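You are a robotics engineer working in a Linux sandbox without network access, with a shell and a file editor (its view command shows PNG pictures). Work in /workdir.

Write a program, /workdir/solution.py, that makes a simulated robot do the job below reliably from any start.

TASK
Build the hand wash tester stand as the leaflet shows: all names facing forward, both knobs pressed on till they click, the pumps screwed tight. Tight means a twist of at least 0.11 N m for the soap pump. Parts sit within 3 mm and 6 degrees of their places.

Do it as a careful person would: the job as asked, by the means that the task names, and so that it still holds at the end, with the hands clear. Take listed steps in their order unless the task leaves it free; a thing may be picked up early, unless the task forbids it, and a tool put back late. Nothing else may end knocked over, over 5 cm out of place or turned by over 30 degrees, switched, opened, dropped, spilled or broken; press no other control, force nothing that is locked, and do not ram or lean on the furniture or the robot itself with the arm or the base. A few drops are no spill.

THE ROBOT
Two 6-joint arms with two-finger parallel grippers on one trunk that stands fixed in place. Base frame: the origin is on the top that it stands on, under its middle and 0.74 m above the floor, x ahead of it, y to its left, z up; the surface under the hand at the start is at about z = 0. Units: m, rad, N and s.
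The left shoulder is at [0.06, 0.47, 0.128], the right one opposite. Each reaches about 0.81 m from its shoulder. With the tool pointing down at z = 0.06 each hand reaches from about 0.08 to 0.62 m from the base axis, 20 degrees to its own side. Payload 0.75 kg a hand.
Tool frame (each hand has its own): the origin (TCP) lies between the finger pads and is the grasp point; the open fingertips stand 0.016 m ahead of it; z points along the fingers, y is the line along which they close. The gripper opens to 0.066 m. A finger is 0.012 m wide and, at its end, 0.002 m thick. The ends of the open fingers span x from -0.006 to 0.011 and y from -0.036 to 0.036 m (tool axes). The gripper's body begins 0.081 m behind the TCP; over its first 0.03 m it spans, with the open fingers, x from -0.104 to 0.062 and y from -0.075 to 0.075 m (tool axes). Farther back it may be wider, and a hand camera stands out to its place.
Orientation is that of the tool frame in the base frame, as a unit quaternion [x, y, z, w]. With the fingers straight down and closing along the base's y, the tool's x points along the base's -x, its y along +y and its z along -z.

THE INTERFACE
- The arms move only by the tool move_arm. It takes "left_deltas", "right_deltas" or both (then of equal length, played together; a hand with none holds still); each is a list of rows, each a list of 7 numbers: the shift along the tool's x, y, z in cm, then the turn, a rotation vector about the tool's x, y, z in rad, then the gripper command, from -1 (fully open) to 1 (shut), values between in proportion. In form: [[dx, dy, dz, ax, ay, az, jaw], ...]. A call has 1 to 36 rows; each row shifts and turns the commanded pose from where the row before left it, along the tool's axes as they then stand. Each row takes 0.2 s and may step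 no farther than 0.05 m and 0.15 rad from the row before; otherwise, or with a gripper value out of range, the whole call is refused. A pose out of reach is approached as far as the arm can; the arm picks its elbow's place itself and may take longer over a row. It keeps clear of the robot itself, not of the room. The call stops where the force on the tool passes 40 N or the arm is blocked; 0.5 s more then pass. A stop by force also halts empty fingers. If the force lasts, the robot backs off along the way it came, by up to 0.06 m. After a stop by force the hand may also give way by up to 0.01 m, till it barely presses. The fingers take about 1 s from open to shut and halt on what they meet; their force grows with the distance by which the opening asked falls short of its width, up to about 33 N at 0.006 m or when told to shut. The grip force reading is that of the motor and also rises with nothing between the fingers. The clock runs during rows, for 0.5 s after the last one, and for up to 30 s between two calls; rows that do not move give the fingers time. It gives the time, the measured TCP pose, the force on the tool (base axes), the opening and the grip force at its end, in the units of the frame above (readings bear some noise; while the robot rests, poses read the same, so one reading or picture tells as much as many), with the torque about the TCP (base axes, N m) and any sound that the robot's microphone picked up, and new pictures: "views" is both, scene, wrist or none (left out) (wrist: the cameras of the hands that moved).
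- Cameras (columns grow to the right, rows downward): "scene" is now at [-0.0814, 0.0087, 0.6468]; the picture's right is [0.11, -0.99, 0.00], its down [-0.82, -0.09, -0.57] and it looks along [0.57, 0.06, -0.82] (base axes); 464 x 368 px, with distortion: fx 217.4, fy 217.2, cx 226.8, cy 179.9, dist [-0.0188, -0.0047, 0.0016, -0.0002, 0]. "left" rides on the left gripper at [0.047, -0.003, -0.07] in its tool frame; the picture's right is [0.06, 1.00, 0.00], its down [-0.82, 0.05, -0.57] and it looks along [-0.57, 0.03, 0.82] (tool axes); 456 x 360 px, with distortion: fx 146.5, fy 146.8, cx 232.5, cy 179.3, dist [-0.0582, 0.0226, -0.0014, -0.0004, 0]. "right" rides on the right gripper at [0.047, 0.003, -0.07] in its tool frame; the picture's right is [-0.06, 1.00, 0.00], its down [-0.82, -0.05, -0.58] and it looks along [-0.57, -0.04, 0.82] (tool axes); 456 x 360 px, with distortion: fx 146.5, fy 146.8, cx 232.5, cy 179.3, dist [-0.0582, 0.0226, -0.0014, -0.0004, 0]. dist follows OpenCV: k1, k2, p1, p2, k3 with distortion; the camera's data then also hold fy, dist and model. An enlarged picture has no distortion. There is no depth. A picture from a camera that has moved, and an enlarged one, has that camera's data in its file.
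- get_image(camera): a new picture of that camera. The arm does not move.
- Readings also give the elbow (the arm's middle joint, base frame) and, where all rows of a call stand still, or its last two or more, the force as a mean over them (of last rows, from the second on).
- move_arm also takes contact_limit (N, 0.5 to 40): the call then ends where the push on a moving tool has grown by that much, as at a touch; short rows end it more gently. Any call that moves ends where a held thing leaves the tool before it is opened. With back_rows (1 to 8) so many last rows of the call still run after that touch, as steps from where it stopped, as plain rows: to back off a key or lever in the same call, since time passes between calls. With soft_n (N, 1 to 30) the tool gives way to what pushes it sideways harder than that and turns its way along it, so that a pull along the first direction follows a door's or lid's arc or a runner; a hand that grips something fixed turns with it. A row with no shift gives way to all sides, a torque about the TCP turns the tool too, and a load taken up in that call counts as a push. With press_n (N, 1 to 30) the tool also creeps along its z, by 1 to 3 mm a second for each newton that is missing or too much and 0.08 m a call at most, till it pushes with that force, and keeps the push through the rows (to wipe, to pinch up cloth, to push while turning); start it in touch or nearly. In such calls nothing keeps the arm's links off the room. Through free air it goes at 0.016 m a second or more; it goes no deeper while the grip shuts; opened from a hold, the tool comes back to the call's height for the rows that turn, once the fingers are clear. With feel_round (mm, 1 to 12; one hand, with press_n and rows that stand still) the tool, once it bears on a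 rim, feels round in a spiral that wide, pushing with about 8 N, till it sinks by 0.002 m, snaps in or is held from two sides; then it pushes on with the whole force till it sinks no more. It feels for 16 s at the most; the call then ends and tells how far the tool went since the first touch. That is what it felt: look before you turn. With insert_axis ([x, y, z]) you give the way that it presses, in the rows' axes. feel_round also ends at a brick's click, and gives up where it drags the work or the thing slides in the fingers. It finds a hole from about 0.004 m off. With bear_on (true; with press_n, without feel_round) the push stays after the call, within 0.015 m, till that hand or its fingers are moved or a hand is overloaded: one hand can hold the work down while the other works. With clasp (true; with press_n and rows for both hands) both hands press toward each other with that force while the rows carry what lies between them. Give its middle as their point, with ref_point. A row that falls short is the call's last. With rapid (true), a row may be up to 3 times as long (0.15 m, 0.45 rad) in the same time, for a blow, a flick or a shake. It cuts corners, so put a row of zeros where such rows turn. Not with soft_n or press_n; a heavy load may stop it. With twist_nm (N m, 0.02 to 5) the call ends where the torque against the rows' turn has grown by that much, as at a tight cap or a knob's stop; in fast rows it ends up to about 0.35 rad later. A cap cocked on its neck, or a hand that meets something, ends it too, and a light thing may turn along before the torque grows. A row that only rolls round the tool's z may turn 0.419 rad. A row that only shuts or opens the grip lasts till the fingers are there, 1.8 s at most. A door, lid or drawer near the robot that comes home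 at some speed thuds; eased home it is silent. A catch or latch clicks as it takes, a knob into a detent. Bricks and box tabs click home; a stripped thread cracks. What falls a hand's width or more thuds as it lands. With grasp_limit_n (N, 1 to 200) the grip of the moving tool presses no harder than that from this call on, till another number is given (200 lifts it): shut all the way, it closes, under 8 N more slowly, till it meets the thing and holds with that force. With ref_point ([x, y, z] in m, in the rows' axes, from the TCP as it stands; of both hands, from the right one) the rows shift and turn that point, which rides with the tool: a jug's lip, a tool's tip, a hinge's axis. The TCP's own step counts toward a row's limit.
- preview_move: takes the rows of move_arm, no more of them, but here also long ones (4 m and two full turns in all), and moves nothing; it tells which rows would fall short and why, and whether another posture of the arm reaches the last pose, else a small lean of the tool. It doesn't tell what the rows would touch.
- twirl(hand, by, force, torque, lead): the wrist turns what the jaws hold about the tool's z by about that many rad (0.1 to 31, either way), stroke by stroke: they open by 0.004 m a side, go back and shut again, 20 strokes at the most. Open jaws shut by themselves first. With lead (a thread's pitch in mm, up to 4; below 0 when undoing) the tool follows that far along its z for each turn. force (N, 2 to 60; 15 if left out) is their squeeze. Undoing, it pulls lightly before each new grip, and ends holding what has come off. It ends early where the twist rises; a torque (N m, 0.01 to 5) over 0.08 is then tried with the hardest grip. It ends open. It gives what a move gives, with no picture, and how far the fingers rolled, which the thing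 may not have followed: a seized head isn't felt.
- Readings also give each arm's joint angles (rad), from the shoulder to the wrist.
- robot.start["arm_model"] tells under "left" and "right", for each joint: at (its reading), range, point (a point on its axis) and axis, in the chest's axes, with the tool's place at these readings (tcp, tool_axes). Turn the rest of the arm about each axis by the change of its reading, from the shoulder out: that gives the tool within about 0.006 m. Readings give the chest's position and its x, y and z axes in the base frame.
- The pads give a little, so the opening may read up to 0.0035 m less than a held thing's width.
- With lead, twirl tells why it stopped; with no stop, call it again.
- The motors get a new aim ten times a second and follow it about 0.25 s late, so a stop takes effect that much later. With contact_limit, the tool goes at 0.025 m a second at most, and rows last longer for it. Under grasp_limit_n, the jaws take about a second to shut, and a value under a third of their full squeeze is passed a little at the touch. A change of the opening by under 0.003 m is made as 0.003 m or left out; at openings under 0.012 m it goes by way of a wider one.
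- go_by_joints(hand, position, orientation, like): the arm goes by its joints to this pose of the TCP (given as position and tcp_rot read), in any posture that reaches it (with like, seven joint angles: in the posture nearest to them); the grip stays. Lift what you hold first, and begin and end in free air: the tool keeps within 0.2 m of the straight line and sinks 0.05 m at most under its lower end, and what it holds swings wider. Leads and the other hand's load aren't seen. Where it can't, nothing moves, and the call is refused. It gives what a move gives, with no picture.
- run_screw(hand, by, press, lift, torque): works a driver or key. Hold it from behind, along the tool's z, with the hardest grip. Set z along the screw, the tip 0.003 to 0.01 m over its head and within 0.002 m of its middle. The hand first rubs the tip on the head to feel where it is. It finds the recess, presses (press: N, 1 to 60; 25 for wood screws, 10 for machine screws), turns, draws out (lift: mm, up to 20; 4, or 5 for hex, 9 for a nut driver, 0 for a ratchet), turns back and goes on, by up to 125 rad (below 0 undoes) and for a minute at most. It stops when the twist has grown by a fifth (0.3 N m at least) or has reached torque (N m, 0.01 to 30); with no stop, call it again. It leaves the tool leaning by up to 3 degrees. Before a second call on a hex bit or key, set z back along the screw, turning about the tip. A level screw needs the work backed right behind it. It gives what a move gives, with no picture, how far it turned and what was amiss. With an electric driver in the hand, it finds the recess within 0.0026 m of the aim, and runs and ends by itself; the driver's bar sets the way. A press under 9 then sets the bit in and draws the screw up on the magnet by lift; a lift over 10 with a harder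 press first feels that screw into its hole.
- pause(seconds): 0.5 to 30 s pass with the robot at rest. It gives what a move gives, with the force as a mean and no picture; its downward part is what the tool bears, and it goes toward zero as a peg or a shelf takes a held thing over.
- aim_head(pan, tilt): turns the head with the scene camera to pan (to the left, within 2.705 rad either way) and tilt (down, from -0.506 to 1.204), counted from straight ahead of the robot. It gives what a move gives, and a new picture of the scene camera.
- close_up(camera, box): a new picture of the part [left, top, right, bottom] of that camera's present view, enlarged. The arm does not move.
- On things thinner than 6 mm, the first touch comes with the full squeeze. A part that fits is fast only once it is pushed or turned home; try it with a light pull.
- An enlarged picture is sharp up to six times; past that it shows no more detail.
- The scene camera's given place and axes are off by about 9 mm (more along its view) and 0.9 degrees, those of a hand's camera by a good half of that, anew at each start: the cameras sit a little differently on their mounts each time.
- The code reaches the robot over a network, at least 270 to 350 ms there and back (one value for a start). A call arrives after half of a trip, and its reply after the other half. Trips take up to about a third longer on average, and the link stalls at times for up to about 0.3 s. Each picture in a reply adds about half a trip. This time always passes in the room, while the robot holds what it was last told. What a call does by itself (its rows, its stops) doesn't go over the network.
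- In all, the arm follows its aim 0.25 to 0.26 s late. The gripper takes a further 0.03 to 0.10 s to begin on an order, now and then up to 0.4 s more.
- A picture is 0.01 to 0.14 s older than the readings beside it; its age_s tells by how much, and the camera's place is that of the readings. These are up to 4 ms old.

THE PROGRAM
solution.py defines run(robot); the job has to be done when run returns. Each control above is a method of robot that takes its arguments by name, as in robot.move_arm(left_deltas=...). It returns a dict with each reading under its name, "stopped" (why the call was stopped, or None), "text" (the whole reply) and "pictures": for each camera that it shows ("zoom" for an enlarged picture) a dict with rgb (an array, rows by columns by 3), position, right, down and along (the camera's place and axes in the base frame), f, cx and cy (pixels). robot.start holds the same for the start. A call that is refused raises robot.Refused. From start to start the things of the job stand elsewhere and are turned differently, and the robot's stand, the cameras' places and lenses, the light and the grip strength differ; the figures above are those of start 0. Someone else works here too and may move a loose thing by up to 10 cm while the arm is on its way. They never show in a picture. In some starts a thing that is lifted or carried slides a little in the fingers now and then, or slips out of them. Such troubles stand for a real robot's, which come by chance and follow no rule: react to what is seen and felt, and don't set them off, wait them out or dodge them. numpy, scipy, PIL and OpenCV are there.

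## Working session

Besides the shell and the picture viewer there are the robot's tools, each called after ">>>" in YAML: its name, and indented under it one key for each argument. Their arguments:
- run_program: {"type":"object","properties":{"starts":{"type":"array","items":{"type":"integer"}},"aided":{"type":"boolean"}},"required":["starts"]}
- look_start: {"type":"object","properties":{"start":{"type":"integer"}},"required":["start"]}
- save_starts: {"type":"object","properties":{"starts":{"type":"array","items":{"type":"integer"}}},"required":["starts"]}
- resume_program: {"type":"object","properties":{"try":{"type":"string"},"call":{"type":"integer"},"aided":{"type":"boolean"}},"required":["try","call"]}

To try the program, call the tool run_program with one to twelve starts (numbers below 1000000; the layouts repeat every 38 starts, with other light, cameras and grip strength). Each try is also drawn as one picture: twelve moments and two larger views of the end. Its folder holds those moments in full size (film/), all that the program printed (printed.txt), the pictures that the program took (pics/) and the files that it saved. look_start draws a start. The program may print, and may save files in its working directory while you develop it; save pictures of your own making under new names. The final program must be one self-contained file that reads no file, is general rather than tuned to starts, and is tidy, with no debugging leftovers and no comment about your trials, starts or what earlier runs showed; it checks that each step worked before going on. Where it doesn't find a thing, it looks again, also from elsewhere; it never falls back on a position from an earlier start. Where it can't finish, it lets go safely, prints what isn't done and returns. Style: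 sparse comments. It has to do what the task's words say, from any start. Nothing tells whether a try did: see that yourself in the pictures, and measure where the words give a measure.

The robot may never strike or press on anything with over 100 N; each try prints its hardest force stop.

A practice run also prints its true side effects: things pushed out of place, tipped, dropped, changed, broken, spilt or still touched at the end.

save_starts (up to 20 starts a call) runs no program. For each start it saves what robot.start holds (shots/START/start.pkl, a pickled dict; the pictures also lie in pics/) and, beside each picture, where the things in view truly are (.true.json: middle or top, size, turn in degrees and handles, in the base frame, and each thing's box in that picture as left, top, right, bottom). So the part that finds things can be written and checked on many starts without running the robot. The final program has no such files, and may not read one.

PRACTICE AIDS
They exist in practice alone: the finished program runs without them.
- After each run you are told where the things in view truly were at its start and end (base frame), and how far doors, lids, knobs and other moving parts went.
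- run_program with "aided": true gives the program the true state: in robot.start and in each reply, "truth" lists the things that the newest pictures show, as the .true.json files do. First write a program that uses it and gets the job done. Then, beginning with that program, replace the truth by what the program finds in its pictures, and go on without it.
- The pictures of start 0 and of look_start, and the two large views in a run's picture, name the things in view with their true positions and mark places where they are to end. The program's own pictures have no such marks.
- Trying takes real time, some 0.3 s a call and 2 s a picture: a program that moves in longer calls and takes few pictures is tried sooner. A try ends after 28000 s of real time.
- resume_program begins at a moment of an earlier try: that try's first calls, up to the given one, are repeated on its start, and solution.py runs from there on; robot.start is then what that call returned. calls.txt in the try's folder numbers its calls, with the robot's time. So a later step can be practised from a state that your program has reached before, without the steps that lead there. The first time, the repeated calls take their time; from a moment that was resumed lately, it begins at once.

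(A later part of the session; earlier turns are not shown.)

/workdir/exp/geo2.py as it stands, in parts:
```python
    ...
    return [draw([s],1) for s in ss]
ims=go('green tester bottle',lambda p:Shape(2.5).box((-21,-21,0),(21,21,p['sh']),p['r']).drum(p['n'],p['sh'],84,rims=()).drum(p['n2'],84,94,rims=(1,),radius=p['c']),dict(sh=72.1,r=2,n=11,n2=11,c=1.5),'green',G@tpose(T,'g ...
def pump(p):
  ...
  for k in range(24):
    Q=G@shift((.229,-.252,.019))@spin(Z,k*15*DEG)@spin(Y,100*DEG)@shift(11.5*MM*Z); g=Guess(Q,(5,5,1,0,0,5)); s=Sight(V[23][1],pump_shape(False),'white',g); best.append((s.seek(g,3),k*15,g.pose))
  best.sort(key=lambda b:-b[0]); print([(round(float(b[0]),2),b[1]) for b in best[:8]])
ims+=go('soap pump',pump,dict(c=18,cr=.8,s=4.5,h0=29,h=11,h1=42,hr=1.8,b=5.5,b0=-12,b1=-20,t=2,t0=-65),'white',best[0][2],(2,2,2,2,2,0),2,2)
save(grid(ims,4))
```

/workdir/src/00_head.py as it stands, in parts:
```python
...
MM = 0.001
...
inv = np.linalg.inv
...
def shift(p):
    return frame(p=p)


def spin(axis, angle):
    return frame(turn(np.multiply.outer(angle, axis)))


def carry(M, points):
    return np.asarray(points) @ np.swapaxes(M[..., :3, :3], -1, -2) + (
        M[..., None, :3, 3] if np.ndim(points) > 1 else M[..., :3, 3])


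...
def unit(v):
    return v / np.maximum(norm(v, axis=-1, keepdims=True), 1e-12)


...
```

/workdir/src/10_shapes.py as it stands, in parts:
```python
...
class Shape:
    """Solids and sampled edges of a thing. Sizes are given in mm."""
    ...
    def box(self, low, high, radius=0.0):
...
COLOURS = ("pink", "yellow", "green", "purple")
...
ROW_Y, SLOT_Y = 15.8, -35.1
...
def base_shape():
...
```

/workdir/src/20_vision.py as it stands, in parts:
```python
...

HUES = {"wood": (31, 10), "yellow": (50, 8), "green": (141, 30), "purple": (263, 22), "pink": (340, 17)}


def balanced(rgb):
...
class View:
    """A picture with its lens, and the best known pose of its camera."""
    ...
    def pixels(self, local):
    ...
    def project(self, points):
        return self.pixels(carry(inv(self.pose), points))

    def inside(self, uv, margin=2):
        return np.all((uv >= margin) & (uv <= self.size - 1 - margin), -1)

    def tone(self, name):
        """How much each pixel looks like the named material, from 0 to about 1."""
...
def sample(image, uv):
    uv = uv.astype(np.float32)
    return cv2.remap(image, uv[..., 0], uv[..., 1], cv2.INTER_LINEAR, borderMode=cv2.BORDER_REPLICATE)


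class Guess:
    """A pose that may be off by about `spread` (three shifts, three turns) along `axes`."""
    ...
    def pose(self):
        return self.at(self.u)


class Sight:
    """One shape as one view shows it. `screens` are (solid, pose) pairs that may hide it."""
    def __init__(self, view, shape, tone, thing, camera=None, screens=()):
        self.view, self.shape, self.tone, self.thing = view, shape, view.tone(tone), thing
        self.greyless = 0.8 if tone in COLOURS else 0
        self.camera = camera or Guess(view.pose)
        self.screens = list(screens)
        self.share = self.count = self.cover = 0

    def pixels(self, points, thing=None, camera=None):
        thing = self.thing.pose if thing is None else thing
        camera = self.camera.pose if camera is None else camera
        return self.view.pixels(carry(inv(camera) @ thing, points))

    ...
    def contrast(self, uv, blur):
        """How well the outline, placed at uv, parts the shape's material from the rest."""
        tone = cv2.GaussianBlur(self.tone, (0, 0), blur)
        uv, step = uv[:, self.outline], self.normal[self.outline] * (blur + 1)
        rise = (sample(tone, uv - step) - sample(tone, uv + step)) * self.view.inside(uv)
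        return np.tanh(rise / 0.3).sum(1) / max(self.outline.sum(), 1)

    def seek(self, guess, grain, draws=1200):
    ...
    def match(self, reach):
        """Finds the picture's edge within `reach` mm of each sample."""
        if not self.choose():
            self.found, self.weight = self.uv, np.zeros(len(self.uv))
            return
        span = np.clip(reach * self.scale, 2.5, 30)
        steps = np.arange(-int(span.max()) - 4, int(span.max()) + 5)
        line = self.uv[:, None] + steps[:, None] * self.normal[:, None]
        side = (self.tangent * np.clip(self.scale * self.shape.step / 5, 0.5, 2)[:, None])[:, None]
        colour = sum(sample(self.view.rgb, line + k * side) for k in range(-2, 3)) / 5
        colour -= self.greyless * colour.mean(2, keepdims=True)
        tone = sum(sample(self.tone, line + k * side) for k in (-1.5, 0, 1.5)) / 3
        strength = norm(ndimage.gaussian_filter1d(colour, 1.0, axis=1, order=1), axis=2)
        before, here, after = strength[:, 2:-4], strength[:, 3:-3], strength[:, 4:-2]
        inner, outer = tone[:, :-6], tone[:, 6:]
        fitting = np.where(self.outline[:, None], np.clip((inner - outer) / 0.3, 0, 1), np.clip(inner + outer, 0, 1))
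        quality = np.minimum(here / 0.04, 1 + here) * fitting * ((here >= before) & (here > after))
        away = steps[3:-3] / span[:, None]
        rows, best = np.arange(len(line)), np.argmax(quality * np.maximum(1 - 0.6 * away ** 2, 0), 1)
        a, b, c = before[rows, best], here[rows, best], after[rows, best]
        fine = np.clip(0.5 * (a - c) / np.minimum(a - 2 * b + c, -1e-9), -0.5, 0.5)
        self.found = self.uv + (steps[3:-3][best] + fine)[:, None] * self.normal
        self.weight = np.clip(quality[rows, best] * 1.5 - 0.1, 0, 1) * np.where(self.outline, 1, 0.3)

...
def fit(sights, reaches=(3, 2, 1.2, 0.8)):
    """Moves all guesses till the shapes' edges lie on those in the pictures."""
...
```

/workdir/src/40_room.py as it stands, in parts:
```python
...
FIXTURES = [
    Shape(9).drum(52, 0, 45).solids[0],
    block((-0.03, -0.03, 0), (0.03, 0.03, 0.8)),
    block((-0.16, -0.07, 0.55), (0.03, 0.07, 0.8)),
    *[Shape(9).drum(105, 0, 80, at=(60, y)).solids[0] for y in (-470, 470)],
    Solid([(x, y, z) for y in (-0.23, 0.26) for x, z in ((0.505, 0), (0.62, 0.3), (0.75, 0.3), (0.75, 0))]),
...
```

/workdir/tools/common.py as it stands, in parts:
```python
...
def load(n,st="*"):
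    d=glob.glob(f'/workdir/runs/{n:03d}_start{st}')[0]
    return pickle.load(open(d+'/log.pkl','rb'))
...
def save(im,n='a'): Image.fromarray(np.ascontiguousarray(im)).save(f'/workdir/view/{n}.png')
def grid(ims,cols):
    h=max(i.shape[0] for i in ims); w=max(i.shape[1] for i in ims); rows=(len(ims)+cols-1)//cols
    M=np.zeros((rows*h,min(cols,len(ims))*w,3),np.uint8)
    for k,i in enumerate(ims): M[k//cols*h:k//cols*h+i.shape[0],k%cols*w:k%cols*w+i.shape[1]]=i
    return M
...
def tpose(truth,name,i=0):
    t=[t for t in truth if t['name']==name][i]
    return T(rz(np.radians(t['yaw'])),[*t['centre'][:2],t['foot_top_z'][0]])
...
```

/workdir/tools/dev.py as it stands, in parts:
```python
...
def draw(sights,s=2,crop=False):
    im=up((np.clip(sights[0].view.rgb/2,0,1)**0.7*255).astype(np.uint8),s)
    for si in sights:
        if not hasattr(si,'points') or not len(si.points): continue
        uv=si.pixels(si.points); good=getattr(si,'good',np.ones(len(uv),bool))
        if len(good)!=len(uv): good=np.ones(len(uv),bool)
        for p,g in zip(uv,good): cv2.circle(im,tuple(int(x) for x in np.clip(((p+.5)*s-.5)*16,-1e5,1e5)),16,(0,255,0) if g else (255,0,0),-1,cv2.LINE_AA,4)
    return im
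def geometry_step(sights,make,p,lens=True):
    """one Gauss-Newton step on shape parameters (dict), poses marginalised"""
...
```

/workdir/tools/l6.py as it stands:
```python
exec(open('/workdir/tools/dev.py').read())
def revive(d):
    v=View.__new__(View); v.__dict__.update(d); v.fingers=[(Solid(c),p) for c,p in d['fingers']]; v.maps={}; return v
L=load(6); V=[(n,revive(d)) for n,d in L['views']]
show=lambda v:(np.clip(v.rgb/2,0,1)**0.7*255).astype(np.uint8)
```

View /workdir/view/a.png

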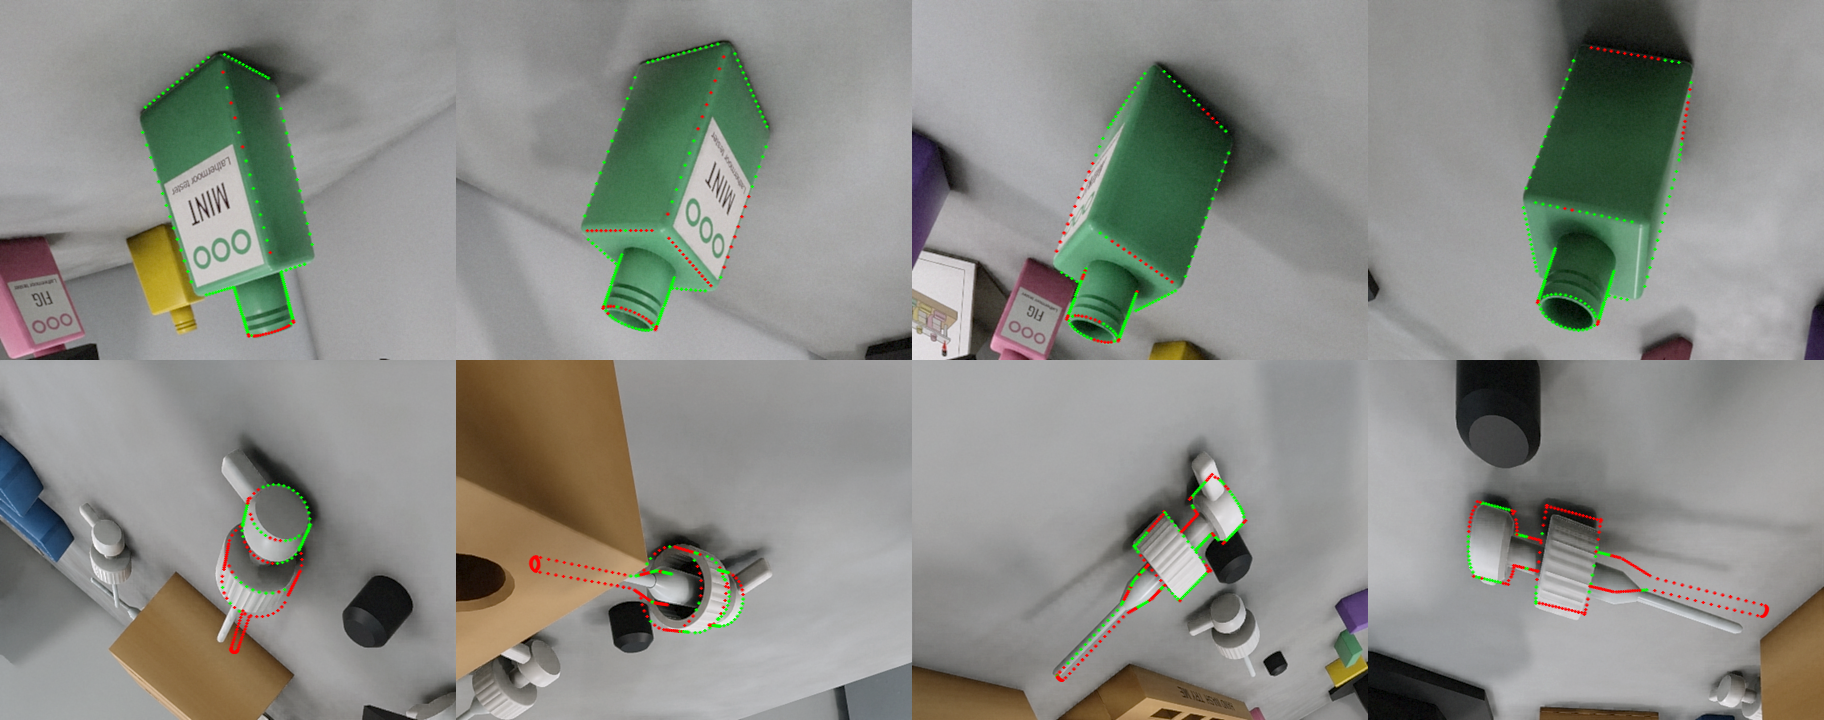

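```bash
cd /workdir; python - <<'E'
p='src/20_vision.py'; s=open(p).read()
s=s.replace("""        self.greyless = 0.8 if tone in COLOURS else 0
""","""        self.greyless, self.reversed = 0.8 * (tone in COLOURS), REVERSED.get(tone, -1)
""")
s=s.replace(""""pink": (340, 17)}
""",""""pink": (340, 17)}
REVERSED = {"white": 0.6, "metal": 1}  # worth of an outline where the thing is darker than its ground
""")
s=s.replace("""        rise = (sample(tone, uv - step) - sample(tone, uv + step)) * self.view.inside(uv)
        return np.tanh(rise / 0.3).sum(1) / max(self.outline.sum(), 1)
""","""        rise = sample(tone, uv - step) - sample(tone, uv + step)
        if self.reversed > 0:
            step = step[:, ::-1] * [1, -1]
            rise = 2 * (np.maximum(rise, -self.reversed * rise) - np.abs(sample(tone, uv - step) - sample(tone, uv + step)))
        return np.tanh(rise * self.view.inside(uv) / 0.3).sum(1) / max(self.outline.sum(), 1)
""")
s=s.replace("""        fitting = np.where(self.outline[:, None], np.clip((inner - outer) / 0.3, 0, 1), np.clip(inner + outer, 0, 1))
""","""        fitting = np.where(self.outline[:, None], (inner - outer) / 0.3, inner + outer).clip(max(self.reversed, 0), 1)
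""")
open(p,'w').write(s)
p='exp/geo2.py'; s=open(p).read()
s=s.replace("box((-21,-21,0),(21,21,p['sh']),p['r'])","box((-p['w'],-p['w'],p['z0']),(p['w'],p['w'],p['sh']),2)").replace("sh=72.1,r=2,","sh=71.1,w=21,z0=0,")
s=s.replace("V[23][1]","V[24][1]").replace("(2,2,2,2,2,0),2,2)","(2,2,2,4,4,0),2,3)")
s=s.replace("save(grid","""
b=Guess(L['base'])
for n,v in V:
    if n=='post':
        s=Sight(v,base_shape(),'wood',b,Guess(v.pose,(1,1,1,.3,.3,.3))); fit([s]); eye=carry(inv(b.pose),s.camera.pose[:3,3]); c=np.array([-.136,ROW_Y*MM,0]); r=unit(np.cross(Z,eye-c))
        zz,rr=np.mgrid[105:69:-.1,-12:12:.1]; im=sample(show(v),s.pixels(c+(zz[...,None]*Z+rr[...,None]*r)*MM))
        for z in range(70,105,5): im[(105-z)*10,::5]=(255,0,0); cv2.putText(im,str(z),(0,(105-z)*10),0,.4,(255,255,0))
        im[::5,60::30]=(255,0,0); P_=globals().setdefault('PP',[]); P_.append(im)
ims+=[np.hstack(PP[:2])[:,:456],PP[2]]
v=V[4][1]; M=G@tpose(T,'locking bar'); yy,xx=np.mgrid[60:-60:-.75,-171:171:.75]
o=[sample(show(v),v.project(carry(M,np.stack([xx,yy,0*xx+z],-1)*MM))) for v,z in((V[4][1],7),(V[4][1],0),(V[14][1],0))]
o=np.vstack(o)[:360]; o[::4,228%40::40]=(255,0,0); ims.append(o)
g=Guess(G@shift((.385,-.26,0)),(1,1,0,0,0,1)); p=dict(a=55,b=55,h=74); mk=lambda p:Shape(4).box((-p['a'],-p['b'],0),(p['a'],p['b'],p['h']))
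ss=[Sight(V[i][1],mk(p),'wood',g,Guess(V[i][1].pose,(1,1,1,.2,.2,.2))) for i in (3,21,25,26)]
for i in range(4):
    fit(ss,(8,5)); [setattr(s,'scale',s.scale*8) for s in ss]; p=geometry_step(ss,mk,p,False); [setattr(s,'shape',mk(p)) for s in ss]
fit(ss); ims.append(draw(ss[:1],1))
save(grid""").replace("grid(ims,4)","grid(ims[4:],4)")
open(p,'w').write(s)
E
python exp/geo2.py | cut -c1-220
```

```text
0.9717737658270474
rms 0.435 sh=70.19(0.51) w=20.98(0.37) z0=-1.03(1.70) n=11.00(0.21) n2=10.87(0.21) c=2.37(0.55) cx,cy,f%,bloom [ 0.    0.   -0.   -0.14] [0.   0.   0.   0.17]
rms 0.419 sh=69.50(0.47) w=20.96(0.37) z0=-1.58(1.69) n=11.01(0.21) n2=10.85(0.21) c=3.03(0.36) cx,cy,f%,bloom [ 0.    0.   -0.   -0.22] [0.   0.   0.   0.16]
rms 0.395 sh=69.44(0.45) w=20.81(0.37) z0=-1.20(1.69) n=10.92(0.21) n2=10.73(0.21) c=2.90(0.28) cx,cy,f%,bloom [ 0.    0.   -0.   -0.12] [0.   0.   0.   0.17]
green tester bottle [0.94 0.88 0.85 0.79] [-0.95  1.08  0.    0.    0.    0.06] [   0.    0. 1000.    0.]
[(0.48, 165), (0.47, 180), (0.47, 195), (0.44, 150), (0.31, 345), (0.31, 0), (0.27, 210), (0.21, 330)]
0.46488734654017855
rms 0.544 c=17.22(0.21) cr=0.51(0.25) s=4.50(0.06) h0=28.83(0.26) h=11.00(0.04) h1=41.49(0.24) hr=2.08(0.29) b=5.56(0.06) b0=-3.99(4.90) b1=-20.61(5.50) t=1.89(0.06) t0=-65.43(0.45) cx,cy,f%,bloom [-0.    0.   -0.    0.4
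rms 0.508 c=16.89(0.14) cr=0.62(0.22) s=4.53(0.05) h0=28.84(0.19) h=10.99(0.04) h1=41.06(0.17) hr=2.31(0.27) b=5.54(0.05) b0=-5.20(9.98) b1=-20.03(9.98) t=1.94(0.06) t0=-65.02(0.38) cx,cy,f%,bloom [ 0.    0.   -0.    0.1
rms 0.472 c=16.72(0.13) cr=0.75(0.20) s=4.55(0.05) h0=28.80(0.16) h=10.97(0.04) h1=40.90(0.15) hr=2.62(0.22) b=5.53(0.05) b0=-8.72(9.85) b1=-17.90(9.87) t=1.98(0.06) t0=-64.76(0.35) cx,cy,f%,bloom [ 0.    0.   -0.    0.1
soap pump [0.97 0.45 0.83 0.88] [-0.63  4.4   1.99 -0.28 -0.89  0.97] [-981.91    3.13 -189.34   18.8 ]
rms 0.848 a=55.43(0.26) b=55.40(0.24) h=72.92(0.39) cx,cy,f%,bloom [-0.    0.   -0.    0.39] [0.   0.   0.   0.32]
rms 0.644 a=55.52(0.25) b=55.48(0.24) h=72.97(0.38) cx,cy,f%,bloom [-0.    0.   -0.    0.37] [0.   0.   0.   0.31]
rms 0.630 a=55.52(0.25) b=55.49(0.24) h=72.96(0.38) cx,cy,f%,bloom [-0.    0.   -0.    0.41] [0.   0.   0.   0.31]
rms 0.620 a=55.53(0.25) b=55.48(0.24) h=72.95(0.38) cx,cy,f%,bloom [-0.    0.   -0.    0.41] [0.   0.   0.   0.31]
```

View /workdir/view/a.png

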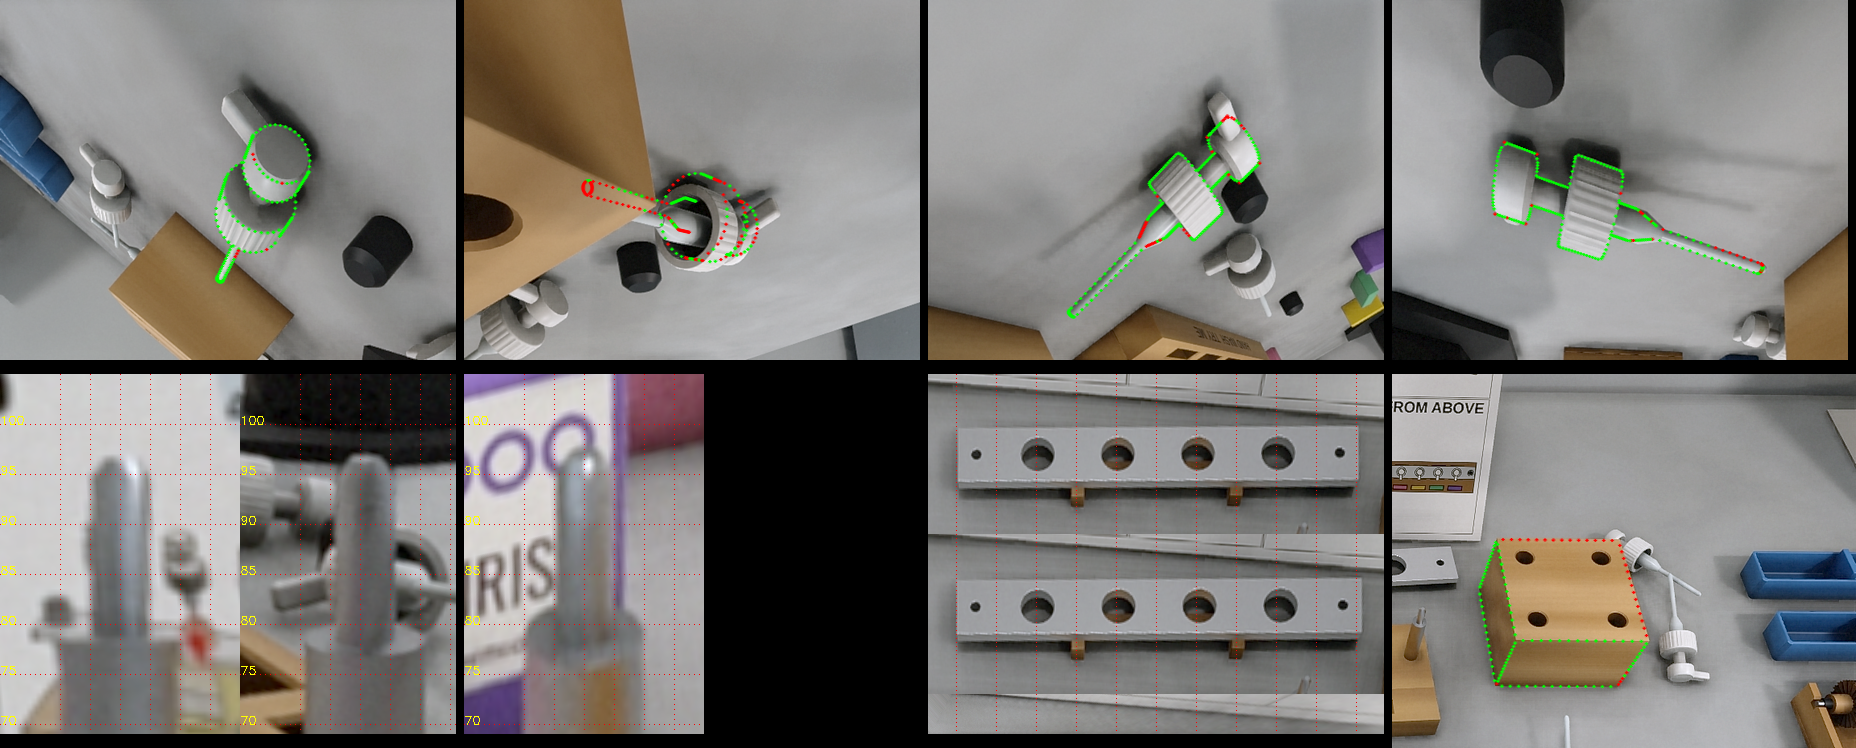

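```bash
cd /workdir
cat > /tmp/a.py <<'E'
exec(open('/workdir/tools/dev.py').read())
import json
ims=[]
for k in range(20):
    s=pickle.load(open(f'shots/{k}/start.pkl','rb')); v=View(s['pictures']['scene']); im=s['pictures']['scene']['rgb'].copy()
    uv=v.project(FIXTURES[5].corners)[[0,1,5,4]]; cv2.polylines(im,[uv.round().astype(np.int32)],True,(255,0,0),1); ims.append(im[20:210,90:410])
    t=json.load(open(glob.glob(f'shots/{k}/pics/*scene.true.json')[0])); t=t if isinstance(t,list) else t.get('things',t)
    for x in t:
        if (x['name']=='soap pump' and x['tilt']!=100) or x['name'].split()[-1] not in('pump','base','bottle','tile','bar','knob','rest','holder') or (x['name']=='pump holder' and x['centre'][0]!=.385): print(k,x['name'],x['centre'],x['tilt'],x['foot_top_z'])
save(grid(ims,5))
E
python /tmp/a.py
```

```text
0 soap pump [0.349, -0.301, 0.062] 0 [0.008, 0.115]
7 soap pump [0.317, -0.195, 0.014] 90 [-0.004, 0.032]
16 soap pump [0.335, -0.199, 0.061] 8 [0.004, 0.117]
19 soap pump [0.314, -0.205, 0.061] 4 [0.006, 0.116]
```

View /workdir/view/a.png

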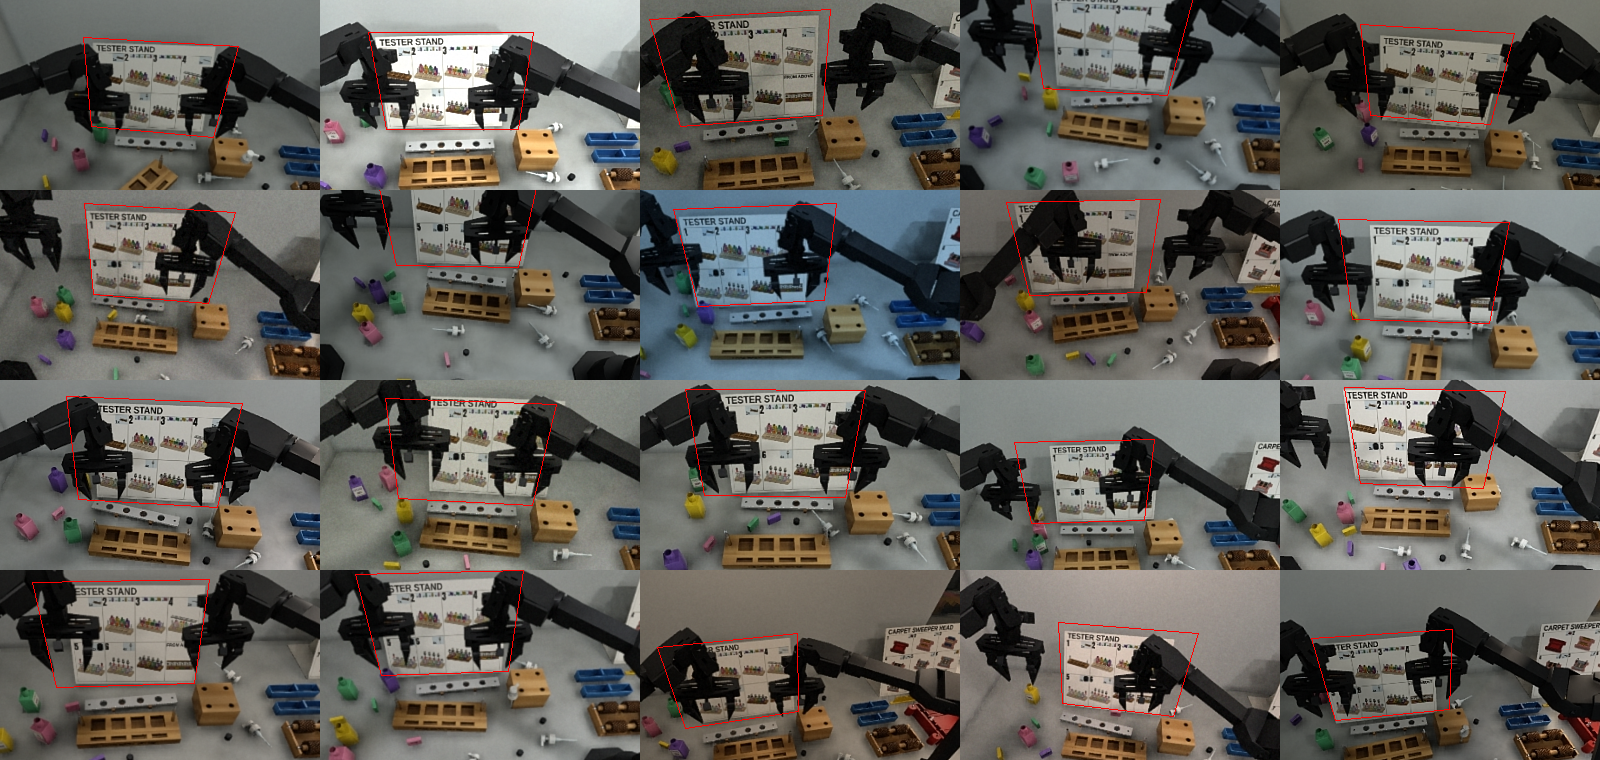

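```bash
cd /workdir; cat > /tmp/a.py <<'E'
exec(open('/workdir/tools/dev.py').read())
import json
from PIL import Image
for d in ('006_start4','005_start1','005_start7'):
  for f in sorted(glob.glob(f'runs/{d}/pics/*scene.json'))[1:2]:
    p=json.load(open(f)); p['rgb']=np.array(Image.open(f[:-4]+'png'))[...,:3]; v=View(p)
    t=v.tone('white'); u=v.project(np.array([.55,0,.1])).astype(int); m=cv2.morphologyEx((t>0.85*np.percentile(t[u[1]-20:u[1]+20,u[0]-40:u[0]+40],70)).astype(np.uint8),cv2.MORPH_CLOSE,np.ones((5,5)))
    m=cv2.morphologyEx(ndimage.binary_fill_holes(m).astype(np.uint8),cv2.MORPH_OPEN,np.ones((15,15)))
    n,l=cv2.connectedComponents(m); c=cv2.findContours((l==l[u[1],u[0]]).astype(np.uint8),0,1)[0][0][:,0]
    C=np.array([c[np.argmax(c@w)] for w in ((-1,1),(1,1),(1,-1),(-1,-1))],float)
    def P(x): return carry(shift((x[0],x[1],0))@spin(Z,x[2]),np.array([(0,x[3]/2,0),(0,-x[3]/2,0),(x[4],-x[3]/2,x[5]),(x[4],x[3]/2,x[5])]))
    r=least_squares(lambda x:(v.project(P(x))-C).ravel(),[.5,0,0,.45,.1,.3]); print(d,r.x*1000,r.fun,C.ravel())
E
python /tmp/a.py
```

```text
006_start4 [497.37   3.89 -36.09 419.05 154.88 249.48] [ 0.    0.12  0.01 -0.12 -0.01  0.15 -0.   -0.16] [174. 143. 277. 146. 287.  64. 167.  62.]
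005_start1 [531.28  41.93  30.8  428.07 160.73 251.78] [ 0.12 -0.24  0.16  0.23 -0.14 -0.11 -0.1   0.11] [158. 136. 272. 133. 278.  43. 146.  45.]
005_start7 [524.47  59.69 -33.45 426.43 152.31 244.45] [ 0.06  0.7   0.19 -0.68 -0.17  0.98 -0.06 -1.  ] [158. 136. 265. 140. 273.  56. 149.  56.]
```

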